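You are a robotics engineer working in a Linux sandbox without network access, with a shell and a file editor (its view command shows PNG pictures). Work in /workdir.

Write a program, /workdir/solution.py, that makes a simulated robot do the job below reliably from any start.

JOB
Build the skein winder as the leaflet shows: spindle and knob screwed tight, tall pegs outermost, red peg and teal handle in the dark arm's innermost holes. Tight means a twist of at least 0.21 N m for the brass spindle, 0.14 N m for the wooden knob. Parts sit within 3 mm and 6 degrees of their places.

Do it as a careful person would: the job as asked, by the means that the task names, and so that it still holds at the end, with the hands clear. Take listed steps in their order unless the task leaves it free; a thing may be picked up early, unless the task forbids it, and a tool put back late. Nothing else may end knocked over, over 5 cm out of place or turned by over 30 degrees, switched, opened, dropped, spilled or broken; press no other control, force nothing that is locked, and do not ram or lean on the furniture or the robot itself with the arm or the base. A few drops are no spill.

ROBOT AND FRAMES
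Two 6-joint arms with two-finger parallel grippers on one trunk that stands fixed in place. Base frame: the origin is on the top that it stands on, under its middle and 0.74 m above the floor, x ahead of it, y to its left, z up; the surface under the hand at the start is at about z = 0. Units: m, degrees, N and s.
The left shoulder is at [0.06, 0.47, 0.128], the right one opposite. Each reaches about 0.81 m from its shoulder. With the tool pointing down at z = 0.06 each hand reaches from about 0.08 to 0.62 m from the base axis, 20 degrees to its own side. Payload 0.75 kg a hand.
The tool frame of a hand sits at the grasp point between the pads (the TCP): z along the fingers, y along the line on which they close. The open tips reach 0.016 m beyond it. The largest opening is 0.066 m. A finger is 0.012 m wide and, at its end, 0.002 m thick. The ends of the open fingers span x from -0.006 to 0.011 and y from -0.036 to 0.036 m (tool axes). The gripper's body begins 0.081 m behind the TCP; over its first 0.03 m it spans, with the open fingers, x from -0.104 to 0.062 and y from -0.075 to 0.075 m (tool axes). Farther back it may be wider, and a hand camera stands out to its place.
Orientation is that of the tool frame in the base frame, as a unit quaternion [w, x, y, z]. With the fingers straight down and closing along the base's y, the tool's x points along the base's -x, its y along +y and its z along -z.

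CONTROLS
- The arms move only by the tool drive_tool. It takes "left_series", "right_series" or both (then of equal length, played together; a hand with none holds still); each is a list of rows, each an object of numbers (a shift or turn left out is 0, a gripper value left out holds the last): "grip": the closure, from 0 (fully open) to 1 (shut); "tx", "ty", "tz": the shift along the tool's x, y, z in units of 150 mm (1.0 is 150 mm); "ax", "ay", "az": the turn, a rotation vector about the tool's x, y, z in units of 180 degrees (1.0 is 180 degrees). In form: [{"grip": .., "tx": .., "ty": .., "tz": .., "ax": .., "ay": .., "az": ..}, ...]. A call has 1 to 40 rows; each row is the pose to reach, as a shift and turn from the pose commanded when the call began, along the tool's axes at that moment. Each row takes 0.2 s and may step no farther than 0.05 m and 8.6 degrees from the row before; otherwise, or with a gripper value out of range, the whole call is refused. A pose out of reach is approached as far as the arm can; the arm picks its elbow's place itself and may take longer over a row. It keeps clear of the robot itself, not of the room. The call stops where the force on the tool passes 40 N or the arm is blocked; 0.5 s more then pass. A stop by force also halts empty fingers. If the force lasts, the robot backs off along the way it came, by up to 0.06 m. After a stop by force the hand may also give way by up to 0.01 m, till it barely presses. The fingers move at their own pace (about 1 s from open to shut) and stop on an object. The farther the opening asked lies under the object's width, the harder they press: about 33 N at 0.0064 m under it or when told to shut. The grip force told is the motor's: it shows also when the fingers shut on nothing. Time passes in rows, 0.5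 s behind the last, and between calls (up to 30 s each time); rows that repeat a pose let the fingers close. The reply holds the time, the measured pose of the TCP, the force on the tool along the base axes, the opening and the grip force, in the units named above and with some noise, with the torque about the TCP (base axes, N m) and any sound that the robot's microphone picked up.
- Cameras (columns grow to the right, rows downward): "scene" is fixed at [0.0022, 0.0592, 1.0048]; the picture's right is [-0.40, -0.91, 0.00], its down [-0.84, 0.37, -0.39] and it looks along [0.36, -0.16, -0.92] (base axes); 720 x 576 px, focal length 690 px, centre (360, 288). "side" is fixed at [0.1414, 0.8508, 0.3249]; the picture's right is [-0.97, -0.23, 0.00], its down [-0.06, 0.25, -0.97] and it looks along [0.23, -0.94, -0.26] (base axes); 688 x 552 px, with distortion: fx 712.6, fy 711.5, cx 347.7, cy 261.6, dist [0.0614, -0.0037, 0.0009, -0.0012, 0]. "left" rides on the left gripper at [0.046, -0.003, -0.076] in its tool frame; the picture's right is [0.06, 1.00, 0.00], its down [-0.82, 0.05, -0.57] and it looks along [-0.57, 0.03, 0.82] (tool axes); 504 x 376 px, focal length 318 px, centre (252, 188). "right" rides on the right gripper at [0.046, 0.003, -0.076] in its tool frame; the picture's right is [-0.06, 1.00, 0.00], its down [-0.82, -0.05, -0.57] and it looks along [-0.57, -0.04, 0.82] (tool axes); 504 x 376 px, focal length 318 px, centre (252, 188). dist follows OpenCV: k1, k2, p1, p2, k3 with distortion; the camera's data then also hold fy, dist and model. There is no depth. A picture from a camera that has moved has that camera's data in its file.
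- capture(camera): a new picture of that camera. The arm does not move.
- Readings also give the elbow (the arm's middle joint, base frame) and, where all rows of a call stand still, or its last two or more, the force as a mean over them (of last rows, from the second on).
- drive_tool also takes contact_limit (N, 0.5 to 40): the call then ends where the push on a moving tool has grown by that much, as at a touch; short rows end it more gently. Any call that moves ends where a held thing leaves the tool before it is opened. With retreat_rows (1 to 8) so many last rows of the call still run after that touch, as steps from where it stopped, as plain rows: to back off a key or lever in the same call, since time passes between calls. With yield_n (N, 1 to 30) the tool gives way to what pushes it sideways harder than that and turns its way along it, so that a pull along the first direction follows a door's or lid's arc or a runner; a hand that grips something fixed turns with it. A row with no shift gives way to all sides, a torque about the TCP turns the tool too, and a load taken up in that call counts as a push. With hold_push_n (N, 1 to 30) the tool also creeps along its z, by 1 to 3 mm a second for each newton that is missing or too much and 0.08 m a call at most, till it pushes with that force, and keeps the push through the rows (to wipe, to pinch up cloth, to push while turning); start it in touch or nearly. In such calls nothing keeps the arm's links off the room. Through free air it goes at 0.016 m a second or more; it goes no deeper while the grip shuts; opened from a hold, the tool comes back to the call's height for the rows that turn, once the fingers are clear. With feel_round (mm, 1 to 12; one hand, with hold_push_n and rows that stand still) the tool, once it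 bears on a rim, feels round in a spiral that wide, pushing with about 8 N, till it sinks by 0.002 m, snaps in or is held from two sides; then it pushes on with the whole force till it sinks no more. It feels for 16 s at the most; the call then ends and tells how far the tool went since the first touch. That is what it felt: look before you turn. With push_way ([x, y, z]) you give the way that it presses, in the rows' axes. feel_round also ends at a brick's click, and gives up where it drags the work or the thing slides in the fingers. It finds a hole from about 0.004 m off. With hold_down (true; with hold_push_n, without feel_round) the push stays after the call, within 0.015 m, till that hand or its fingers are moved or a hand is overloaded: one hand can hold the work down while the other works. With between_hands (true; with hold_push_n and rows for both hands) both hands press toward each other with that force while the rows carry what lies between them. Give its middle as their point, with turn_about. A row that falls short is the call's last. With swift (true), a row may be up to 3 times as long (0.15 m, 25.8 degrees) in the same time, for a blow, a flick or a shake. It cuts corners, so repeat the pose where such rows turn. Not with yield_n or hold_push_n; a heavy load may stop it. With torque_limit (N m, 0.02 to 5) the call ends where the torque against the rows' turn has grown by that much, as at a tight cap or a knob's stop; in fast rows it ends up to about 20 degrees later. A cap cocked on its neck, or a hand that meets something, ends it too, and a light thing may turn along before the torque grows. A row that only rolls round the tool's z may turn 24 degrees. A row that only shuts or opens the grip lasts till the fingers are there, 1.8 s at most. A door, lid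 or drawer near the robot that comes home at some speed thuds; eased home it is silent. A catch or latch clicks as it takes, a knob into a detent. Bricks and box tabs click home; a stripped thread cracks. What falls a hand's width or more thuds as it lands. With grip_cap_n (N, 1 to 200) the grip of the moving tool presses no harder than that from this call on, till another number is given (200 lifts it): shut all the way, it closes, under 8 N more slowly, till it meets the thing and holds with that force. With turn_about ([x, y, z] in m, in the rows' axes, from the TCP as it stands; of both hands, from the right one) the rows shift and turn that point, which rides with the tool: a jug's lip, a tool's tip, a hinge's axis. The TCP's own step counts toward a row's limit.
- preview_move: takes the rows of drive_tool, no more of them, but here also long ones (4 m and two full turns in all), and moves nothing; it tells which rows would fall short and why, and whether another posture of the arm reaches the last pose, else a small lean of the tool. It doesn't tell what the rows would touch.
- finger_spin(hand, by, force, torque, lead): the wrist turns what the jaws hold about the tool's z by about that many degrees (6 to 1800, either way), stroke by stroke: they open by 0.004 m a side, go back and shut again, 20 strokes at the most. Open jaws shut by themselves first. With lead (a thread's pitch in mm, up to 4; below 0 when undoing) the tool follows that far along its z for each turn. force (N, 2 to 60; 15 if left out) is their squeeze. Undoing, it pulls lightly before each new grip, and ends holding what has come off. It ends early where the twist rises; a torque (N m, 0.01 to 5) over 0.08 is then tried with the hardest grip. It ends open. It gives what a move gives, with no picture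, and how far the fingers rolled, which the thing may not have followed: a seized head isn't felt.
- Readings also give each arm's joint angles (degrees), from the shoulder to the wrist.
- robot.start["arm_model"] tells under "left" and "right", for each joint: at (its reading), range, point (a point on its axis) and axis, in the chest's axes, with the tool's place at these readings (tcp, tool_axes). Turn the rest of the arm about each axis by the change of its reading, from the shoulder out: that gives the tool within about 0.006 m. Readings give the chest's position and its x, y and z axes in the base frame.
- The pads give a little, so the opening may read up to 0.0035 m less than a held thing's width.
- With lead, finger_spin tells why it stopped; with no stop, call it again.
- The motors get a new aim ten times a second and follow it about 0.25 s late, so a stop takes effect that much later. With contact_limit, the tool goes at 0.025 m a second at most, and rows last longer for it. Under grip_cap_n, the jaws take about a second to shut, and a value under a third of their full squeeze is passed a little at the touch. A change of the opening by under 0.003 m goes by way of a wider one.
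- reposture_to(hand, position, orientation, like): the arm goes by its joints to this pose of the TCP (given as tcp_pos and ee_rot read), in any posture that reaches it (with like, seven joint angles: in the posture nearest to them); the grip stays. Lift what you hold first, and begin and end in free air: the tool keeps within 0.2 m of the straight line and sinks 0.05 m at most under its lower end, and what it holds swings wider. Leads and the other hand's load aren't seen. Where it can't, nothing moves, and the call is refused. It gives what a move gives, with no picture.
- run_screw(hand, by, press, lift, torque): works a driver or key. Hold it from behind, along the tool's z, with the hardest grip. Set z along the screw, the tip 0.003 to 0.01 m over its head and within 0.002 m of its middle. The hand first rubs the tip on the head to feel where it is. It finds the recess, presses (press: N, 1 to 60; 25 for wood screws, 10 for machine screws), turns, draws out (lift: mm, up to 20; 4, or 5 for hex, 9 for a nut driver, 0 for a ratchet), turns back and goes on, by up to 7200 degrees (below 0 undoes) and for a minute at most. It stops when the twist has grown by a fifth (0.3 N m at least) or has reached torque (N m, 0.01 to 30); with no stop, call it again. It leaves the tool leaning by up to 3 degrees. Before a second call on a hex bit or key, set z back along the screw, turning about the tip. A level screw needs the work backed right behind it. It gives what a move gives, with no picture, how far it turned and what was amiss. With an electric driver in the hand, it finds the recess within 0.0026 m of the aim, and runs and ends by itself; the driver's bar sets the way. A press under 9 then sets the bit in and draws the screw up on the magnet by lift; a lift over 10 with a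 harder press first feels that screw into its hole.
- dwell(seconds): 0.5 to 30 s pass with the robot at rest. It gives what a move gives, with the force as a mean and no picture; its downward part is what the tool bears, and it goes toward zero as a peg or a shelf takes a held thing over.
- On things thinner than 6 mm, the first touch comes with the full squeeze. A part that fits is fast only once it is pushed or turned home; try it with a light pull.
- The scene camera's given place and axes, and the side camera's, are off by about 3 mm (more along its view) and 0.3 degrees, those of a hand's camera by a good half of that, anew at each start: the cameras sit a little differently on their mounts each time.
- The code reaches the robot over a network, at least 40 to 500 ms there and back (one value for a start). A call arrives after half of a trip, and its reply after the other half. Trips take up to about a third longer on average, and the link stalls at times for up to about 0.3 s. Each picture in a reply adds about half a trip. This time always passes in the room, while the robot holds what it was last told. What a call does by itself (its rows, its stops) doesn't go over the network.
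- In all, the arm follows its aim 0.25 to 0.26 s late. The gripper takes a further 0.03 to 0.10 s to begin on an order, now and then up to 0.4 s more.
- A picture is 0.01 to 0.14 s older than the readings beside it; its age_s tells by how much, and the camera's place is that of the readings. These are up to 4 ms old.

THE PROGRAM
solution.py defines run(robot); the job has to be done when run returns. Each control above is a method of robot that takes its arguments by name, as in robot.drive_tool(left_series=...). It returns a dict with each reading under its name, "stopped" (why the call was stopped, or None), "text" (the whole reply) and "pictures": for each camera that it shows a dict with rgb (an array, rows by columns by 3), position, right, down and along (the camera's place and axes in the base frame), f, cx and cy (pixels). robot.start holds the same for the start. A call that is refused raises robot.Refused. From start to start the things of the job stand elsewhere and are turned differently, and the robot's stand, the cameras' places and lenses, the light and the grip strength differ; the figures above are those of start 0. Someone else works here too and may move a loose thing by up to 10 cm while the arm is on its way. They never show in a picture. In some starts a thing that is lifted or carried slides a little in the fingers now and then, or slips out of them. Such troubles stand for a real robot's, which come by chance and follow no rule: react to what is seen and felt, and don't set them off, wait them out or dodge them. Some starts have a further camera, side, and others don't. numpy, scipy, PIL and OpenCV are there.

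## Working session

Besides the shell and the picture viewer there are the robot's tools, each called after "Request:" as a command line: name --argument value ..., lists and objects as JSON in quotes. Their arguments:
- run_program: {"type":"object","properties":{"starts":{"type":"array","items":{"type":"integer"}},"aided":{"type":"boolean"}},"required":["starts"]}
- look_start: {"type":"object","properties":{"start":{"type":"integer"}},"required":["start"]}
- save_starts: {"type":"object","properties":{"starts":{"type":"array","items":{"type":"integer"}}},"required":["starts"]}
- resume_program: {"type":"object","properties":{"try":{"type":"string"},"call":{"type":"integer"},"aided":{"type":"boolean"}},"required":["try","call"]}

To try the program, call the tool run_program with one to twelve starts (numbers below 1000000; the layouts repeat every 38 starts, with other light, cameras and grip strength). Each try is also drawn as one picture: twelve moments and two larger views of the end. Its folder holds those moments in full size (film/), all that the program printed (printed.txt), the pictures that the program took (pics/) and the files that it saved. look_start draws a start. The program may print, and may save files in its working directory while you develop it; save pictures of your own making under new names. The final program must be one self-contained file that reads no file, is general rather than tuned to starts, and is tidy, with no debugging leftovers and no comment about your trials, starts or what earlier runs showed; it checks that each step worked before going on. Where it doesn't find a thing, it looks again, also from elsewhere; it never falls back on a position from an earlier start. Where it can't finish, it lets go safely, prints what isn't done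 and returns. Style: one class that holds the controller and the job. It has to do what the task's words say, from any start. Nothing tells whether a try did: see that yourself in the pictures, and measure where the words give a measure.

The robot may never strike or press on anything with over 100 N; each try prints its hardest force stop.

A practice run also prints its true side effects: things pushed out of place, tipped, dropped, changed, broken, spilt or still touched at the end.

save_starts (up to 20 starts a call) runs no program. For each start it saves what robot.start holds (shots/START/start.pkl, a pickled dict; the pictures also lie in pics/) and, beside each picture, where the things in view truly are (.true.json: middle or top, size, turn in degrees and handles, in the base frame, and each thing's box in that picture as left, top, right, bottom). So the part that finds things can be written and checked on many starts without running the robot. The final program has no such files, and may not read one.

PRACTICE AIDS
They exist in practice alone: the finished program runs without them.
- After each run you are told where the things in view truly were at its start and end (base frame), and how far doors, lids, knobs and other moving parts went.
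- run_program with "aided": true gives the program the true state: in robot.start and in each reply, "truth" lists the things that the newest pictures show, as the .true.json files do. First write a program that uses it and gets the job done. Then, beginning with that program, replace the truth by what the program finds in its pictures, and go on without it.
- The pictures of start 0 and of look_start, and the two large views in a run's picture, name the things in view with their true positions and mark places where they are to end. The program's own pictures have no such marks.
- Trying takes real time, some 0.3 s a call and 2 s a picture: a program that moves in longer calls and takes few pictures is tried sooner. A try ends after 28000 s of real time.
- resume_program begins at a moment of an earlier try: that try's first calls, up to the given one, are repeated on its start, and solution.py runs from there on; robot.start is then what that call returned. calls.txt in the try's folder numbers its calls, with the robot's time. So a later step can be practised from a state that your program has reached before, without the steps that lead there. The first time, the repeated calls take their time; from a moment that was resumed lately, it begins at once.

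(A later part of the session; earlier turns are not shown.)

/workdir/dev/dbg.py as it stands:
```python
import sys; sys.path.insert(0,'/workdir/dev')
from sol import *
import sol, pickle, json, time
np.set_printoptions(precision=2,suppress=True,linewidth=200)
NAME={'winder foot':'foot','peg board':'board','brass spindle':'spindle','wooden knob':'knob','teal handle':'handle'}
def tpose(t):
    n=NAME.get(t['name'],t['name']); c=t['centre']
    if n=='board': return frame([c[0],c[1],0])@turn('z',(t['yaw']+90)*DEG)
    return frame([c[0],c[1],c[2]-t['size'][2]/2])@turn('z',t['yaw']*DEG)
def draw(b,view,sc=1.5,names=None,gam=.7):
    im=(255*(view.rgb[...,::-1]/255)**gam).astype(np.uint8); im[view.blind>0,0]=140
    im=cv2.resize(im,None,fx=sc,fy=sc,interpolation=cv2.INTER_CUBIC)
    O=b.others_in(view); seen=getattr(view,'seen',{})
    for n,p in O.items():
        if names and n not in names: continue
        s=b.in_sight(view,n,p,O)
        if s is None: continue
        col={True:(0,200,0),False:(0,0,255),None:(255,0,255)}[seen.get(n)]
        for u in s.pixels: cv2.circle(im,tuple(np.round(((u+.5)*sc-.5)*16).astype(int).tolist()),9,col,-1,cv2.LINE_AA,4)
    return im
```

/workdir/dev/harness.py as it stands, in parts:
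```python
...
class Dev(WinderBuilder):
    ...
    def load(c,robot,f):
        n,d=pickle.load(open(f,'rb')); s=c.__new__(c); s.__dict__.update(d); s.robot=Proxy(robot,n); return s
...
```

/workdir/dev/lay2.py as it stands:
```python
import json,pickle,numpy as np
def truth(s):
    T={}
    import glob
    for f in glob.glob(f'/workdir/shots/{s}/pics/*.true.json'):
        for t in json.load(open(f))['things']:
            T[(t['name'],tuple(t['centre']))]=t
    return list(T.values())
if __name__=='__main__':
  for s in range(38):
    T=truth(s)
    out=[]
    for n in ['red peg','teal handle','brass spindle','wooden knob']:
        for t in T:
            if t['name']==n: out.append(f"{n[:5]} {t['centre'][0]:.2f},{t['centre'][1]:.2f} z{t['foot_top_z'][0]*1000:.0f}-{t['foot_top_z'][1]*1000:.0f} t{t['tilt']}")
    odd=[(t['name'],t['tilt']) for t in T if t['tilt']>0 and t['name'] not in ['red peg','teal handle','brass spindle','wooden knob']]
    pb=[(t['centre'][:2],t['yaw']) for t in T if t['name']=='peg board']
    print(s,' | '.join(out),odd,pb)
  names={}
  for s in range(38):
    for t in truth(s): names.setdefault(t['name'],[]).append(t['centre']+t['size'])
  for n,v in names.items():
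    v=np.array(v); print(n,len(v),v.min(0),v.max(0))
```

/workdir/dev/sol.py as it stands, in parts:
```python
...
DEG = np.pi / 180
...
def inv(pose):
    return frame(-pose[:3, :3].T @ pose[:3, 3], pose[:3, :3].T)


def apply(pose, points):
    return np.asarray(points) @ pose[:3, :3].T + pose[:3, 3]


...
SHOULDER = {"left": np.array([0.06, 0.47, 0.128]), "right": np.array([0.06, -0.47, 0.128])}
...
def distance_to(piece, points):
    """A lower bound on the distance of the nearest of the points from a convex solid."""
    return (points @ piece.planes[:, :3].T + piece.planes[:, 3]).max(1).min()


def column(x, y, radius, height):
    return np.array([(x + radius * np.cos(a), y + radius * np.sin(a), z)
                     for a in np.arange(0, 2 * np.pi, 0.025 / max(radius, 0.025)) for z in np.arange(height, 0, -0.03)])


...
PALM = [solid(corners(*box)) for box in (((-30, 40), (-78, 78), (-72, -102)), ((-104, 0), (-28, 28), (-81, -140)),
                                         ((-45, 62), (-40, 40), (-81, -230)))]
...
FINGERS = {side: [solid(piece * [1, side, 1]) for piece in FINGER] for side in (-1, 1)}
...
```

Request:
run_program --starts '[30]' --aided true

```text
start 30: the program ran to its end; ended at 82 s after 364 calls; force stops 0; side effects: none; picture: runs/030_start30/film.png
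truly, at the start (base frame, m): winder foot middle [0.216, -0.106, 0.01], turned -123.0 degrees; cross foot middle [0.318, 0.112, 0.01], turned 0.0 degrees; nylon washer middle [0.149, -0.291, 0.028], turned -95.0 degrees; nylon washer middle [0.143, -0.361, 0.028], turned -95.0 degrees; pale arm middle [0.338, 0.167, 0.008], turned 0.0 degrees; dark arm middle [0.298, 0.281, 0.008], turned 170.0 degrees; tall peg middle [0.363, -0.29, 0.057], turned -95.0 degrees; tall peg middle [0.358, -0.345, 0.057], turned -95.0 degrees; tall peg middle [0.353, -0.4, 0.057], turned -95.0 degrees; tall peg middle [0.298, -0.34, 0.057], turned -95.0 degrees; red peg middle [0.45, -0.378, 0.024], turned -179.0 degrees; teal handle middle [0.391, -0.146, 0.034], turned -143.0 degrees; brass spindle middle [0.398, 0.029, 0.034], turned -90.0 degrees; wooden knob middle [0.338, -0.072, 0.01], turned -46.0 degrees; yellow bird middle [0.338, 0.453, 0.04], turned -90.0 degrees; slotted arch middle [0.393, 0.427, 0.035], turned -90.0 degrees
truly, at the end (base frame, m): winder foot middle [0.216, -0.106, 0.01], turned -123.0 degrees; cross foot middle [0.318, 0.112, 0.01], turned 0.0 degrees; nylon washer middle [0.149, -0.291, 0.028], turned -95.0 degrees; nylon washer middle [0.143, -0.361, 0.028], turned -95.0 degrees; pale arm middle [0.338, 0.167, 0.008], turned 0.0 degrees; dark arm middle [0.298, 0.281, 0.008], turned 170.0 degrees; tall peg middle [0.363, -0.29, 0.057], turned -95.0 degrees; tall peg middle [0.358, -0.345, 0.057], turned -95.0 degrees; tall peg middle [0.353, -0.4, 0.057], turned -95.0 degrees; tall peg middle [0.298, -0.34, 0.057], turned -95.0 degrees; red peg middle [0.45, -0.378, 0.024], turned -179.0 degrees; teal handle middle [0.391, -0.146, 0.034],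 turned -143.0 degrees; brass spindle middle [0.398, 0.029, 0.034], turned -90.0 degrees; wooden knob middle [0.338, -0.072, 0.01], turned -46.0 degrees; yellow bird middle [0.338, 0.453, 0.04], turned -90.0 degrees; roof frame middle [0.248, 0.427, 0.025], turned -90.0 degrees
```

```bash
cd /workdir/dev; cat ../runs/030_start30/log.txt; python3 - <<'E'
from dbg import *
import re,collections
D=pickle.load(open('../runs/030_start30/self.pkl','rb'))
print(collections.Counter((z,re.sub(r'[-\d.]+','#',t)[:200]) for z,_,_,t in D).most_common(12))
E
```

```text
[((0, 'every row is in reach'), 179), ((1, 'every row is in reach'), 73), ((0, "right hand would fall short: row # (row #: the arm would meet the robot's body; short by # m and # degrees; no clear posture reaches the last pose from here)"), 50), ((0, "right hand would fall short: row # (row #: the arm would meet the robot's body; short by # m and # degrees; no clear posture reaches the last pose from here; it does with the tool turned by [#, #, #] "), 31), ((1, "right hand would fall short: row # (row #: the arm would meet the robot's body; short by # m and # degrees; no clear posture reaches the last pose from here; it does with the tool turned by [#, #, #] "), 19), ((1, "right hand would fall short: row # (row #: the arm would meet the robot's body; short by # m and # degrees; no clear posture reaches the last pose from here)"), 7), ((1, "right hand would fall short: row # (row #: the arm would meet the robot's body; short by # m and # degrees; another posture of the arm reaches the last pose)"), 1)]cat: ../runs/030_start30/log.txt: No such file or directory
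```

```bash
cd /workdir/dev; python3 - <<'E'
from dbg import *
D=pickle.load(open('../runs/030_start30/self.pkl','rb'))
def room(T,pts):
    l=apply(inv(T),pts)
    return min([distance_to(p,l) for p in PALM]+[distance_to(p,l-[0,s*0.033,0])+0.008 for s in FINGERS for p in FINGERS[s]])
S=SHOULDER['right']
def col(x,y,r,h): return np.array([(x+r*np.cos(a),y+r*np.sin(a),z) for a in np.arange(0,6.28,.3) for z in np.arange(h,0,-0.02)])
for z in (0,1):
    d=[(T,q,'fall short' in t) for zz,T,q,t in D if zz==z]; bad=np.array([b for _,_,b in d])
    for r in (0.02,0.04,0.06,0.08):
        for h in ((0.15,0.2,0.25,0.3) if z==0 else (0.5,)):
            pts=np.vstack([col(*S[:2],r,h),column(*S[:2],0.095,0.06)]) if z==0 else np.vstack([col(0,0,r,h),column(0,0,.045,.05)])
            v=np.array([room(T,pts) for T,_,_ in d])*1000
            print(z,r,h,'bad top',np.sort(v[bad])[-6:].round(),'good lost at max bad: %d/%d'%((v[~bad]<v[bad].max()).sum(),(~bad).sum()))
    if z==0:
        q=np.array([q for _,q,_ in d])/DEG
        for k in np.argsort(q[:,2])[::-1][:130:3]: print(q[k].round(),bad[k])
E
```

```text
0 0.02 0.15 bad top [25. 26. 27. 27. 28. 31.] good lost at max bad: 20/179
0 0.02 0.2 bad top [25. 26. 27. 27. 28. 31.] good lost at max bad: 29/179
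0 0.02 0.25 bad top [25. 26. 27. 27. 28. 31.] good lost at max bad: 31/179
0 0.02 0.3 bad top [25. 26. 27. 27. 28. 31.] good lost at max bad: 33/179
0 0.04 0.15 bad top [24. 24. 25. 27. 28. 30.] good lost at max bad: 28/179
0 0.04 0.2 bad top [24. 24. 25. 25. 27. 28.] good lost at max bad: 40/179
0 0.04 0.25 bad top [24. 24. 24. 25. 27. 28.] good lost at max bad: 43/179
0 0.04 0.3 bad top [24. 24. 25. 25. 27. 28.] good lost at max bad: 47/179
0 0.06 0.15 bad top [17. 18. 18. 22. 22. 24.] good lost at max bad: 35/179
0 0.06 0.2 bad top [17. 17. 18. 18. 18. 25.] good lost at max bad: 65/179
0 0.06 0.25 bad top [17. 17. 17. 18. 18. 22.] good lost at max bad: 61/179
0 0.06 0.3 bad top [17. 17. 18. 18. 18. 25.] good lost at max bad: 71/179
0 0.08 0.15 bad top [ 6.  7.  9. 14. 14. 16.] good lost at max bad: 48/179
0 0.08 0.2 bad top [ 3.  3.  4.  5.  5. 12.] good lost at max bad: 69/179
0 0.08 0.25 bad top [ 3.  4.  5.  6.  6. 14.] good lost at max bad: 80/179
0 0.08 0.3 bad top [ 3.  3.  4.  5.  5. 12.] good lost at max bad: 76/179
[ -6. -40. 167.  20.  53.  86.] True
[ 25. -37. 164.  24.  54.  83.] True
[ 23. -38. 163.   6.  57.  67.] True
[  8. -38. 163.   1.  56. -96.] True
[ 32. -50. 160.  14.  63. 111.] True
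[  21.  -30.  160.   29.   63. -126.] True
[ 35. -39. 159.   2.  33.  -3.] False
[  7. -25. 159.  16.  49.  73.] True
[-20. -20. 159.  36.  47.  66.] True
[ 95. -25. 158. -33.  59. -55.] True
[ 16. -32. 157.   9.  63.  42.] True
[   4.  -21.  157.   19.   61. -143.] True
[ 65. -23. 157. -17.  68. -30.] True
[ 53. -22. 157.  16.  51.  62.] True
[ -17.  -52.  156.   20.   81. -107.] True
[ 26. -29. 156. -23.  49. -93.] False
[ 24. -27. 155.  11.  37. -32.] False
[ 32. -25. 155.  34.  46. -93.] False
[  -6.  -38.  155.   21.   76. -128.] True
[ 18. -22. 154.  25.  63.  45.] True
[ 42. -28. 154.   2.  55.  51.] True
[ 54. -55. 154. -17.  81. -91.] True
[ 63. -41. 153.  -1.  68. 114.] True
[ 20. -35. 153.  -1.  69.  -4.] True
[ 16. -21. 153.  28.  51.  73.] False
[ 26. -29. 152.   2.  58.  47.] True
[ 68. -30. 152. -11.  76. -27.] True
[ 38. -27. 151.  24.  67.  57.] True
[ -13.  -34.  151.   23.   80. -131.] True
[ 46. -45. 151. -11.  70.  69.] False
[  29.  -35.  150.   21.   76. -124.] True
[  43.  -29.  150.   -5.   55. -129.] False
[ 64. -35. 150. -11.  72. -54.] True
[ 30. -49. 150.  17.  70. -62.] False
[ 71. -25. 149. -13.  61. -61.] False
[  43.  -15.  149.   24.   54. -122.] False
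[ 81. -40. 149. -19.  79. 115.] False
[  50.  -17.  149.  -15.   44. -106.] False
[ 65. -18. 148. -23.  68. -41.] True
[ 64. -26. 148.  -9.  66. -43.] False
[   5.  -34.  148.    0.   67. -109.] False
[ 93. -36. 147. -30.  71. -80.] False
[  60.  -15.  147.   14.   49. -101.] False
[ 10. -37. 147.  21.  62. 108.] False
1 0.02 0.5 bad top [-12. -11.  -5.  -0.   1.   3.] good lost at max bad: 27/73
1 0.04 0.5 bad top [-22. -18. -15. -15. -11.  -9.] good lost at max bad: 27/73
1 0.06 0.5 bad top [-22. -22. -22. -22. -21. -20.] good lost at max bad: 24/73
1 0.08 0.5 bad top [-19. -19. -17. -12. -11. -10.] good lost at max bad: 46/73
```

```bash
cd /workdir/dev; python3 - <<'E'
from dbg import *
D=pickle.load(open('../runs/030_start30/self.pkl','rb'))
def room(T,pts):
    l=apply(inv(T),pts)
    return min([distance_to(p,l) for p in PALM]+[distance_to(p,l-[0,s*0.033,0])+0.008 for s in FINGERS for p in FINGERS[s]])
S=SHOULDER['right']
d=[(T,q,'fall short' in t) for zz,T,q,t in D if zz==0]; bad=np.array([b for _,_,b in d])
res=[]
for r in (0.05,0.065,0.08,0.09):
  for h in (0.12,0.15,0.18):
    for r2 in (0.095,0.11,0.12):
      for h2 in (0.04,0.06,0.08,0.1):
            pts=np.vstack([column(*S[:2],r,h),column(*S[:2],r2,h2)])
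            v=np.array([room(T,pts) for T,_,_ in d])*1000
            res.append(((v[~bad]<np.sort(v[bad])[-2]).sum(),r,h,r2,h2,np.sort(v[bad])[-4:].round(),(v[~bad]<6).sum()))
res.sort(key=lambda x:x[0])
for x in res[:10]: print(x)
print()
for x in [x for x in res if x[5][-1]<5][:8]: print(x)
E
cat t10.py
```

```text
(np.int64(6), 0.05, 0.15, 0.11, 0.08, array([10., 10., 11., 16.]), np.int64(0))
(np.int64(11), 0.08, 0.12, 0.11, 0.08, array([10., 10., 10., 14.]), np.int64(4))
(np.int64(16), 0.05, 0.12, 0.095, 0.08, array([19., 22., 23., 27.]), np.int64(0))
(np.int64(16), 0.05, 0.15, 0.095, 0.1, array([13., 14., 14., 17.]), np.int64(3))
(np.int64(17), 0.065, 0.15, 0.11, 0.08, array([10., 10., 11., 16.]), np.int64(2))
(np.int64(18), 0.05, 0.18, 0.11, 0.08, array([10., 10., 11., 16.]), np.int64(8))
(np.int64(20), 0.065, 0.15, 0.095, 0.08, array([14., 15., 15., 23.]), np.int64(2))
(np.int64(21), 0.05, 0.12, 0.095, 0.1, array([15., 17., 17., 17.]), np.int64(3))
(np.int64(22), 0.05, 0.12, 0.095, 0.06, array([27., 28., 31., 31.]), np.int64(0))
(np.int64(23), 0.05, 0.15, 0.095, 0.08, array([19., 19., 22., 23.]), np.int64(0))

(np.int64(55), 0.09, 0.18, 0.12, 0.1, array([-1.,  3.,  3.,  4.]), np.int64(69))
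# planner feasibility on all layouts
from dbg import *
from lay2 import truth
from t6 import layout
def setup(st):
    class R: start=pickle.load(open(f'../shots/{st}/start.pkl','rb'))
    b=WinderBuilder(R); v=b.view_of('scene',R.start['pictures']['scene']); b.find_all(v); b.map_clutter(v)
    P=layout(st); T={NAME.get(t['name'],t['name']):t for t in truth(st)}
    if not b.known('board'):
        b.add('board',None,P['board'],spread(1,1)); b.stock_board(v)
    for n in BARS+SMALL_PARTS:
        if n not in P: continue
        t=T[n]
        if n in BARS or t['tilt']==0: b.add(n,None,shift(z=max(t['foot_top_z'][0],0))@P[n] if n in SMALL_PARTS else P[n],spread(1,1)); b.nodes[n].lost=False
        elif t['tilt']==180: b.add(n,None,P[n]@SHAPES[n].rests[1],spread(1,1))
    b.clutter=b.clutter[(b.clutter[:,0]>.45)|(b.clutter[:,1]>.35)]
    for h in HANDS: b.arms[h].opening=.066
    return b
def lean(g): return int(round(np.arccos(np.clip(-g[2,2],-1,1))/DEG*np.sign(-g[2,0]+1e-9)))
if __name__=='__main__':
  for st in [int(a) for a in sys.argv[1:]] or range(38):
    b=setup(st); out=[]; t0=time.time()
    miss=[n for n in SHAPES if not b.known(n)]
    if set(miss)-{'leaflet'}: print(st,'missing',miss); continue
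    STEPS[0].place=b.choose_site()
    D=lambda p: f'{p.hand[0]}{lean(p.grasp)}{"n" if p.opening<2*SHAPES[n].side+.01 else ""}/{p.cost:.1f}' if p.cost<99 else 'NONE'
    for s in STEPS:
        n=s.part
        if n=='pale arm': s.place=b.choose_heading()
        def aside(o):
            m=b.resting_step(o); p=b.plan_pick(m); out.append(f'{o.part[:2]+o.part[-1]}:rest_{D(p)}')
            if p.cost<99: b.add(o.part,None,m.place,spread(1,1))
            return p.cost<99
        b.set_aside=aside; b.examine=lambda n:None
        if n in BARS: b.make_room(s)
        for k in range(3):
            p=b.plan_pick(s)
            if p.cost<99 or not aside(s): break
        if p.cost>2.3: out.append(f'{n[:2]+n[-1]}:{D(p)}')
        b.add(n,s.on,s.place,spread(.3,.3)); b.built.append(n)
    if out or miss: print(st,miss or '',' '.join(out),'%.0fs'%(time.time()-t0),flush=True)
```

```bash
cd /workdir/src; wc -l *.py; cat a_head.py
```

```text
  442 a_head.py
  314 b_est.py
  149 c_find.py
  237 d_move.py
  265 e_skill.py
  210 f_job.py
 1617 total
"""Builds the skein winder with two arms.

One Kalman filter holds the poses of all parts and the errors of arms and cameras.  It is fed by
fitting the parts' outlines to pictures, and every move is planned and corrected from it.
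"""
import itertools
from types import SimpleNamespace

import cv2
import numpy as np
from scipy.spatial import ConvexHull
from scipy.spatial.transform import Rotation

MM = 0.001
DEG = np.pi / 180
HANDS = ("left", "right")


# ---------------------------------------------------------------- poses

def frame(position=(0, 0, 0), rotation=np.eye(3)):
    pose = np.eye(4)
    pose[:3, :3], pose[:3, 3] = rotation, position
    return pose


def shift(x=0.0, y=0.0, z=0.0):
    return frame((x, y, z))


def screw(twist):
    """The pose of a shift and a rotation vector."""
    return frame(twist[:3], cv2.Rodrigues(np.array(twist[3:], float))[0])


def twist_of(pose):
    return np.r_[pose[:3, 3], Rotation.from_matrix(pose[:3, :3]).as_rotvec()]


def turn(axis, angle):
    i, j = {"x": (1, 2), "y": (2, 0), "z": (0, 1)}[axis]
    pose = np.eye(4)
    pose[i, i] = pose[j, j] = np.cos(angle)
    pose[j, i], pose[i, j] = np.sin(angle), -np.sin(angle)
    return pose


def inv(pose):
    return frame(-pose[:3, :3].T @ pose[:3, 3], pose[:3, :3].T)


def apply(pose, points):
    return np.asarray(points) @ pose[:3, :3].T + pose[:3, 3]


def adjoint(pose):
    x, y, z = pose[:3, 3]
    out = np.zeros((6, 6))
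    out[:3, :3] = out[3:, 3:] = pose[:3, :3]
    out[:3, 3:] = np.array([[0, -z, y], [z, 0, -x], [-y, x, 0]]) @ pose[:3, :3]
    return out


def blend(start, end, share):
    return start @ screw(twist_of(inv(start) @ end) * share)


def heading(vector):
    return np.arctan2(vector[1], vector[0])


def wrap(angle, period=2 * np.pi):
    return (angle + period / 2) % period - period / 2


def spread(mm, degrees):
    """Standard deviations of a pose: along its axes and about them."""
    return np.r_[np.broadcast_to(mm, 3) * MM, np.broadcast_to(degrees, 3) * DEG]


def pointing(position, yaw, lean=0.0):
    """A tool that points down, leaning toward the direction yaw and closing across it."""
    return frame(position) @ turn("z", yaw) @ turn("y", np.pi - lean)


# ---------------------------------------------------------------- the robot

SHOULDER = {"left": np.array([0.06, 0.47, 0.128]), "right": np.array([0.06, -0.47, 0.128])}
JOINT_SIGN = {"left": np.array([-1, 1, 1, -1, 1, -1]), "right": np.ones(6)}
LENS = {"left": np.array([46.45, -2.8, -76.15]) * MM, "right": np.array([46.45, 2.8, -76.15]) * MM}
UPPER_ARM, FOREARM, WRIST = np.array([0.06, 0.0, 0.3]), 0.3, 0.2
JOINT_RANGE = np.array([[-150, -95, 12, -150, 14, -170], [150, 66, 168, 150, 122, 170]]) * DEG
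DEAD_BAND = np.array([0.3, 1.5, 0.7, 0.3, 0.3, 0.3]) * DEG
ROLL_SPAN = 150 * DEG
FULL_OPENING, FINGER_TIP = 0.066, 0.016
DRIFT = spread(0.35, 0.15)
ROW_UNITS = np.repeat([0.15, np.pi], 3)
GOOD_FIT = 0.45
TABLE = ((-0.03, -0.58), (0.74, 0.5))
BACK_OF_TABLE = 0.56


def arm_frames(joints):
    """The frames of the six joints and of the tool, from the shoulder."""
    steps = (turn("z", joints[0]), turn("y", joints[1]), frame(UPPER_ARM) @ turn("y", joints[2] - np.pi / 2),
             shift(FOREARM) @ turn("x", joints[3]), turn("y", joints[4]), turn("x", joints[5]),
             shift(WRIST) @ turn("y", np.pi / 2))
    return list(itertools.accumulate(steps, np.matmul))


def joint_twists(frames):
    return np.stack([adjoint(pose)[:, axis] for pose, axis in zip(frames, (5, 4, 4, 3, 4, 3))], 1)


def arm_joints(tool):
    """The joint angles for a tool pose given from the shoulder; the arm stretches toward a far one."""
    wrist = tool[:3, 3] - WRIST * tool[:3, 2]
    upper, crook = np.linalg.norm(UPPER_ARM), np.arctan2(UPPER_ARM[0], UPPER_ARM[2])
    span = np.clip(np.linalg.norm(wrist), 0.02, upper + FOREARM - 1e-6)
    rise = np.arccos((upper ** 2 + span ** 2 - FOREARM ** 2) / (2 * upper * span))
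    bend = np.arccos((upper ** 2 + FOREARM ** 2 - span ** 2) / (2 * upper * FOREARM))
    waist, elbow = heading(wrist), np.pi - bend + crook
    shoulder = np.arctan2(np.hypot(*wrist[:2]), wrist[2]) - rise - crook
    rest = inv(turn("z", waist) @ turn("y", shoulder + elbow - np.pi / 2)) @ tool @ turn("y", -np.pi / 2)
    return np.array([waist, shoulder, elbow, np.arctan2(rest[1, 0], -rest[2, 0]),
                     np.arccos(np.clip(rest[0, 0], -1, 1)), np.arctan2(rest[0, 1], rest[0, 2])])


def corners(*ranges):
    return np.array(list(itertools.product(*ranges)), float) * MM


def solid(points):
    hull = ConvexHull(points)
    return SimpleNamespace(points=points[hull.vertices], planes=np.unique(hull.equations.round(6), axis=0))


def distance_to(piece, points):
    """A lower bound on the distance of the nearest of the points from a convex solid."""
    return (points @ piece.planes[:, :3].T + piece.planes[:, 3]).max(1).min()


def column(x, y, radius, height):
    return np.array([(x + radius * np.cos(a), y + radius * np.sin(a), z)
                     for a in np.arange(0, 2 * np.pi, 0.025 / max(radius, 0.025)) for z in np.arange(height, 0, -0.03)])


FINGER = (np.vstack([corners((-6, 11), (0, 3), (16,)), corners((-26, 26), (0, 27), (-45,))]),
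          corners((-28, 28), (0, 45), (-45, -72)))
PALM = [solid(corners(*box)) for box in (((-30, 40), (-78, 78), (-72, -102)), ((-104, 0), (-28, 28), (-81, -140)),
                                         ((-45, 62), (-40, 40), (-81, -230)))]
TIP_EDGE = corners((-6, 6), (0,), (16,))
FINGERS = {side: [solid(piece * [1, side, 1]) for piece in FINGER] for side in (-1, 1)}


# ---------------------------------------------------------------- the parts

def grid(low, high, step):
    axes = [np.linspace(a, b, int(np.ceil((b - a) / step)) + 1) for a, b in zip(low, high)]
    return np.stack(np.meshgrid(*axes), -1).reshape(-1, len(axes))


def bar(colour, length, width, height, notch=0.0, notch_up=True, holes=()):
    """A bar along x with its underside at z = 0, with a halving notch; holes are (x, y, radius)."""
    end, side, top, cut, mid = length / 2 * MM, width / 2 * MM, height * MM, notch / 2 * MM, height / 2 * MM
    lap = (0, mid) if notch_up else (mid, top)
    if not notch:
        outline, lap = [(-end, 0), (end, 0), (end, top), (-end, top)], (0, top)
        boxes = [((-end, -side, 0), (end, side, top))]
    else:
        outline = [(-end, 0), (end, 0), (end, top), (cut, top), (cut, mid), (-cut, mid), (-cut, top), (-end, top)]
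        outline = [(x, z if notch_up else top - z) for x, z in outline]
        boxes = [((-end, -side, 0), (-cut, side, top)), ((cut, -side, 0), (end, side, top)),
                 ((-cut, -side, lap[0]), (cut, side, lap[1]))]
    return SimpleNamespace(
        colour=colour, profile=None, outline=outline, boxes=boxes, end=end, side=side, top=top, rests=[np.eye(4)],
        halo=np.array([(x * end, y * (side + 0.007), top) for x in np.linspace(-0.9, 0.9, 7) for y in (-1, 1)]
                      + [(x * (end + d), 0, top) for x in (-1, 1) for d in (0.008, 0.016, 0.024)]),
        box=solid(corners((-length / 2, length / 2), (-width / 2, width / 2), (0, height))),
        rings=[(x * MM, y * MM, top if x or y else lap[1], r * MM) for x, y, r in holes],
        core=grid((-0.9 * end, -0.6 * side, 0.8 * top), (0.9 * end, 0.6 * side, 0.8 * top), 0.025),
        cloud=np.vstack([grid((low[0], low[1], high[2]), high, 0.01) for low, high in boxes]))


def leaflet():
    """A sheet that leans back, known by its twelve brown pictures on white."""
    sheet = bar("print", 297, 420, 1)
    sheet.rests = [turn("y", -62 * DEG) @ shift(sheet.end)]
    sheet.core = corners((-105, -20, 62), (-152, -51, 51, 152), (1,))
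    sheet.halo = np.vstack([corners((-142, 118, 142), (-150, -75, 0, 75, 150), (1,)),
                            corners((-105, -20, 62), (-207, 207), (1,))])
    sheet.cloud = grid((-sheet.end, -sheet.side, 0), (sheet.end, sheet.side, 0), 0.02)
    return sheet


def lying(first, second):
    """The pose of a turned part that lies on two rims, each given as (z, radius)."""
    tilt = np.pi / 2 - np.arctan2(second[1] - first[1], second[0] - first[0])
    return turn("y", tilt) @ shift(-first[1] * MM, 0, -first[0] * MM)


def turned(colour, profile, core, rests=(), bore=0.0):
    """A part turned about z; the profile is (z, radius), and the colour shows between the heights core."""
    profile = np.array([(0, 0)] + profile + [(profile[-1][0], 0)], float) * MM
    top, side = profile.max(0)
    angles = np.arange(8) * np.pi / 4
    heights = np.r_[profile[1:-1, 0], np.arange(0, top, 0.012)]
    radii = np.r_[profile[1:-1, 1], np.interp(np.arange(0, top, 0.012), *profile[1:-1].T)]
    inner = (bore * MM + side) / 2 if bore else 0.4 * side
    return SimpleNamespace(
        colour=colour, profile=profile, outline=[], boxes=[], end=side, side=side, top=top,
        box=solid(corners((-side, side), (-side, side), (0, top)) / MM),
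        rings=[(0, 0, top, bore * MM)] if bore else [], rests=[np.eye(4), *rests],
        core=np.array([(inner * np.cos(a), inner * np.sin(a), z) for z in np.linspace(*core, 3) * MM for a in angles]),
        cloud=np.array([(r * np.cos(a), r * np.sin(a), z) for z, r in zip(heights, radii) for a in angles]))


PIN = [(0, 3), (1, 3.8), (11, 3.8)]
ARM_HOLES = [(x, 0, 4.15) for x in (0, -55, 55, -95, 95, -135, 135)]
BOARD_HOLES = [(52, 55, 4.15), (52, -55, 4.15), (-20, 27.5, 4.15)]
SHAPES = {
    "foot": bar("pale", 220, 36, 20, 37, True, [(0, 0, 7)]),
    "cross foot": bar("dark", 220, 36, 20, 37, False, [(0, 0, 4.5)]),
    "pale arm": bar("pale", 300, 30, 16, 30.8, True, ARM_HOLES),
    "dark arm": bar("dark", 300, 30, 16, 30.8, False, ARM_HOLES),
    "board": bar("board", 275, 160, 18, holes=BOARD_HOLES),
    "leaflet": leaflet(),
    "spindle": turned("brass", [(0, 3), (1, 3.8), (16, 3.8), (16, 13.7), (38, 13.7), (38, 3.9), (60.5, 3.9), (60.5, 3),
                                (67, 3), (69, 1.9)], (21, 33), [lying((16, 13.7), (38, 13.7))]),
    "knob": turned("dark", [(0, 15), (12, 15), (18, 9), (20, 4)], (4, 13),
                   [shift(z=0.02) @ turn("y", np.pi), lying((0, 15), (12, 15))]),
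    "red peg": turned("red", PIN + [(11, 6.5), (36, 6.5), (42, 9), (48, 5)], (17, 42),
                      [lying((11, 6.5), (42, 9))]),
    "handle": turned("teal", PIN + [(11, 7.6), (25, 7.8), (42, 11.8), (58, 12), (67, 6)], (22, 58),
                     [lying((11, 7.6), (42, 11.8))]),
}
SHAPES["knob"].rings = [(0, 0, 0, 3.1 * MM)]
WASHERS = {"first washer": (-101, 35, 26), "second washer": (-101, -35, 26)}
TALL_PEGS = {f"tall peg {k + 1}": (x, y, 7)
             for k, (x, y) in enumerate([(52.5, 0), (112.5, 55), (112.5, 0), (112.5, -55)])}
SHAPES.update(dict.fromkeys(WASHERS, turned("white", [(0, 14), (3, 14)], (2, 3), bore=4.4)))
SHAPES.update(dict.fromkeys(TALL_PEGS, turned("tan", PIN + [(11, 7), (83, 7), (93, 9), (99, 5)],
                                              (25, 90), [lying((11, 7), (93, 9))])))
BARS = ("foot", "cross foot", "pale arm", "dark arm")
SMALL_PARTS = ("spindle", "red peg", "handle", "knob")
PEGS = (*TALL_PEGS, "red peg", "handle")


def fitting(part, on, place, gate, floor=0):
    """The part can first catch so many mm (gate) above its place, and is lowered to floor mm above it."""
    return SimpleNamespace(part=part, on=on, place=place, spin=np.eye(4), gate=gate * MM, floor=floor * MM)


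ACROSS = turn("z", np.pi / 2)
STEPS = [
    fitting("foot", None, None, 0), fitting("cross foot", "foot", ACROSS, 20),
    fitting("spindle", "cross foot", shift(z=0.004), 16, 6), fitting("first washer", "spindle", shift(z=0.038), 31, 4),
    fitting("pale arm", "spindle", shift(z=0.041) @ ACROSS, 28), fitting("dark arm", "pale arm", ACROSS, 20),
    fitting("second washer", "spindle", shift(z=0.057), 12, 4), fitting("knob", "spindle", shift(z=0.061), 8, 6),
    *(fitting(peg, arm, shift(x, 0, 0.005), 11)
      for peg, (arm, x) in zip(TALL_PEGS, itertools.product(("pale arm", "dark arm"), (0.135, -0.135)))),
    fitting("red peg", "dark arm", shift(0.055, 0, 0.005), 11),
    fitting("handle", "dark arm", shift(-0.055, 0, 0.005), 11),
]
TIGHT = {"spindle": 0.21, "knob": 0.14}
SEARCH = [0.5 * MM * np.sqrt(max(k, 0)) * np.array([np.cos(2.4 * k), np.sin(2.4 * k)]) for k in range(-2, 20)]
WIDE_GAP, NARROW_GAP = 0.016, 0.009
# Where a part is gripped along its axis, and how far the fingertips reach beyond that: by choice, and at least.
GRIPS = {"spindle": [(31, 7, 5)], "knob": [(7, 4.5, 3)], "red peg": [(42, 9, 4)], "handle": [(50, 9, 5)],
         **dict.fromkeys(TALL_PEGS, [(52, 7, 3), (93, 9, 4)]), **dict.fromkeys(WASHERS, [(1.5, 4, 1)])}


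def holds_on(name):
    """The ways to hold a part, as (cost, tool pose in the part's frame)."""
    shape, holds = SHAPES[name], []
    if name in BARS:
        for lean in np.array([0, -15, -30, 15, 30]) * DEG:
            tips = pointing((shape.side + 0.017 + 0.015 * max(lean, 0), 0, 0.003 + 0.008 * abs(np.sin(lean))), 0, lean)
            holds.append((abs(lean) + 2 * max(lean, 0), tips @ shift(z=-FINGER_TIP)))
        return holds
    leans = sorted(range(-24, 25, 12) if name in WASHERS else range(-96, 97, 12), key=abs) + [132, -132] * (name == "knob")
    for lean, (height, *depths) in itertools.product(np.array(leans) * DEG, np.array(GRIPS[name]) * MM):
        rise = 0.003 * abs(np.sin(lean)) * (name == "knob" and abs(lean) < np.pi / 2)
        for shallow, beyond in enumerate(depths):
            hold = pointing((0, 0, height + rise), 0, lean) @ shift(z=beyond - FINGER_TIP)
            x, _, z = inv(hold)[:3, 3] - LENS["right"]
            unseen = np.clip(2 - np.arctan2(-x, z) / (5 * DEG), 0, 2)
            holds.append((abs(lean) + 2 * (lean != 0 and name in TIGHT) + shallow + unseen + 4 * height, hold))
    return holds


# Ranges of hue (degrees), saturation and log brightness, with the table as the neutral.
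COLOURS = {
    "pale": ((0, 15), (0.22, 0.9), (-0.6, 0.6)), "dark": ((-22, 2), (0.17, 0.8), (-1.8, -0.35)),
    "board": ((-4, 10), (0.3, 0.9), (-1.3, -0.25)), "tan": ((1, 18), (0.25, 0.9), (-1.1, 0.4)),
    "brass": ((10, 30), (0.6, 3.0), (-1.6, 0.9)), "red": ((-42, -18), (0.55, 3.0), (-1.9, 0.3)),
    "teal": ((125, 178), (0.4, 3.0), (-2.0, 0.3)), "white": ((-200, 200), (-1, 0.18), (-1.3, 0.8)),
    "glint": ((12, 60), (0.06, 3.0), (0.02, 2.0)), "table": ((-200, 200), (-1, 0.16), (-9, 9)),
    "robot": ((-200, 200), (-1, 0.17), (-5, -0.75)),
}


def outline_points(shape, eye, step):
    """Points on the edges and contours that a shape may show to an eye, and their directions."""
    points, tangents = [], []

    def line(a, b):
        a, way = np.array(a), np.subtract(b, a)
        count = max(2, int(np.linalg.norm(way) / step))
        points.append(a + np.outer((np.arange(count) + 0.5) / count, way))
        tangents.append(np.tile(way / np.linalg.norm(way), (count, 1)))

    angles = np.arange(48) * np.pi / 24
    out = np.stack([np.cos(angles), np.sin(angles), 0 * angles], 1)
    around = np.cross([0, 0, 1], out)
    for (x0, z0), (x1, z1) in zip(shape.outline, shape.outline[1:] + shape.outline[:1]):
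        line((x0, -shape.side, z0), (x0, shape.side, z0))
        for y in (-shape.side, shape.side):
            line((x0, y, z0), (x1, y, z1))
    for x, y, z, radius in shape.rings:
        if (eye[2] > z) == (z > 0):
            points.append(out * radius + [x, y, z])
            tangents.append(around)
    if shape.profile is not None:
        ways = np.diff(shape.profile, axis=0)
        ways /= np.linalg.norm(ways, axis=1)[:, None]
        for k, (z, radius) in enumerate(shape.profile[1:-1], 1):
            ring = out * radius + [0, 0, z]
            facing = [((eye - ring) * out).sum(1) * rise > (eye[2] - z) * flare for rise, flare in ways[k - 1:k + 1]]
            bend = ways[k - 1, 0] * ways[k, 1] - ways[k - 1, 1] * ways[k, 0]
            shows = (facing[0] != facing[1]) & (bend < 0) | facing[0] & facing[1] & (bend < -0.95)
            points.append(ring[shows])
            tangents.append(around[shows])
            rise, flare = ways[k]
            graze = (radius + flare / max(rise, 1e-6) * (eye[2] - z)) / (np.hypot(*eye[:2]) + 1e-9)
            if rise > 0.05 and abs(graze) < 1:
                for angle in heading(eye) + np.arccos(graze) * np.array([-1, 1]):
                    line(*[(r * np.cos(angle), r * np.sin(angle), h) for h, r in shape.profile[k:k + 2]])
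    return np.vstack(points), np.vstack(tangents)


def hidden_by(shape, eye, points, skin=0.00015):
    """Which of the points the shape hides from the eye; all are given in the shape's frame."""
    rays = np.where(np.abs(points - eye) < 1e-9, 1e-9, points - eye)
    hidden = np.zeros(len(points), bool)
    for low, high in shape.boxes:
        a, b = (np.array(low) + skin - eye) / rays, (np.array(high) - skin - eye) / rays
        enter, leave = np.minimum(a, b).max(1), np.maximum(a, b).min(1)
        hidden |= (enter < leave) & (enter < 1) & (leave > 0)
    for (z0, r0), (z1, r1) in itertools.pairwise([] if shape.profile is None else shape.profile):
        if z1 > z0:
            a, b = (z0 + skin - eye[2]) / rays[:, 2], (z1 - skin - eye[2]) / rays[:, 2]
            enter, leave = np.maximum(np.minimum(a, b), 0), np.minimum(np.maximum(a, b), 1)
            flare = (r1 - r0) / (z1 - z0)
            radius, growth = r0 - skin + flare * (eye[2] - z0), flare * rays[:, 2]
            square = (rays[:, :2] ** 2).sum(1) - growth ** 2
            linear = rays[:, :2] @ eye[:2] - radius * growth
            for t in (enter, leave, np.clip(-linear / (square + 1e-15), enter, leave)):
                hidden |= (enter < leave) & (square * t * t + 2 * linear * t + eye[:2] @ eye[:2] < radius ** 2)
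    return hidden


# ---------------------------------------------------------------- pictures

def camera_pose(picture):
    left, _, right = np.linalg.svd(np.stack([picture["right"], picture["down"], picture["along"]], 1))
    return frame(picture["position"], left @ right)


def tones(rgb):
    """Log brightness and two colour contrasts."""
    red, green, blue = np.moveaxis(np.log(rgb.astype(np.float32) + 6), -1, 0)
    return np.stack([(red + green + blue) / 3, red - blue, green - (red + blue) / 2], -1)


def colour_match(tone, colour):
    values = np.degrees(np.arctan2(tone[..., 2], tone[..., 1])), np.hypot(tone[..., 1], tone[..., 2]), tone[..., 0]
    match = 1.0
    for value, (low, high), soft in zip(values, COLOURS[colour], (6, 0.12, 0.25)):
        match = match * np.clip(np.minimum(value - low, high - value) / soft + 0.5, 0, 1)
    return match.astype(np.float32)


def sample(image, pixels, outside=0.0):
    flat = pixels.reshape(-1, pixels.shape[-2], 2).astype(np.float32)
    values = cv2.remap(image, flat, None, cv2.INTER_LINEAR, borderValue=(outside,) * 4)
    return values.reshape(pixels.shape[:-1] + image.shape[2:])


def project(view, points):
    return points[..., :2] / np.maximum(points[..., 2:], 1e-3) * view.focal + view.centre


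def back_project(view, camera, pixels, height):
    """Where the rays of pixels meet a level plane."""
    rays = np.c_[(pixels - view.centre) / view.focal, np.ones(len(pixels))] @ camera[:3, :3].T
    return camera[:3, 3] + rays * ((height - camera[2, 3]) / np.minimum(rays[:, 2], -0.05))[:, None]


def peaks(image, count, apart):
    """The pixels of the highest clear maxima."""
    rows, columns = np.nonzero((image >= cv2.dilate(image, np.ones((apart, apart)))) & (image > 0.08))
    return np.c_[columns, rows][np.argsort(-image[rows, columns])[:count]]


def pixel_motion(view, pose, points):
    """How the pixels of a body's points move with a small twist of the body."""
    seen = apply(pose, points)
    by_point = np.zeros((len(points), 2, 3))
    by_point[:, 0, 0] = by_point[:, 1, 1] = 1
    by_point[:, :, 2] = -seen[:, :2] / seen[:, 2:]
    by_shift = by_point @ pose[:3, :3] * (view.focal / seen[:, 2])[:, None, None]
    return np.concatenate([by_shift, np.cross(points[:, None], by_shift)], 2)


def contrast(rgb):
    red, green, blue = np.moveaxis(np.log(rgb + 18), -1, 0)
    return np.stack([(red + green + blue) / 3, (red - blue) * 1.2, (red + blue - 2 * green) * 0.8], -1)


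def find_edges(view, pixels, normals, reach):
    """The distance to the likeliest edge along each normal, and how clear that edge is."""
    steps = np.arange(-reach - 1.5, reach + 1.51, 0.5)
    across = pixels[:, None] + normals[:, None] * steps[:, None]
    along = normals[:, None, ::-1] * [-1, 1]
    colours = sum(sample(view.rgb, np.clip(across + along * k, 0, view.size - 1)) for k in (-1, 0, 1)) / 3
    strength, slope = (np.linalg.norm(c[:, 4:] - c[:, :-4], axis=2) for c in (contrast(colours), colours))
    steps = steps[2:-2]
    peak = np.zeros_like(strength)
    peak[:, 1:-1] = strength[:, 1:-1] * (strength[:, 1:-1] >= np.maximum(strength[:, 2:], strength[:, :-2]))
    best = (np.minimum(peak, 0.35) * np.exp(-0.5 * (steps / (0.6 * reach)) ** 2)).argmax(1)
    rows = np.arange(len(best))
    near = np.clip(best[:, None] + np.arange(-3, 4), 0, len(steps) - 1)
    weight = slope[rows[:, None], near]
    weight = np.maximum(weight - 0.5 * weight.max(1)[:, None], 0) + 1e-9
    return (weight * steps[near]).sum(1) / weight.sum(1), np.clip((peak[rows, best] - 0.04) / 0.12, 0, 1)


class Setback(Exception):
    """A step did not work out."""
```

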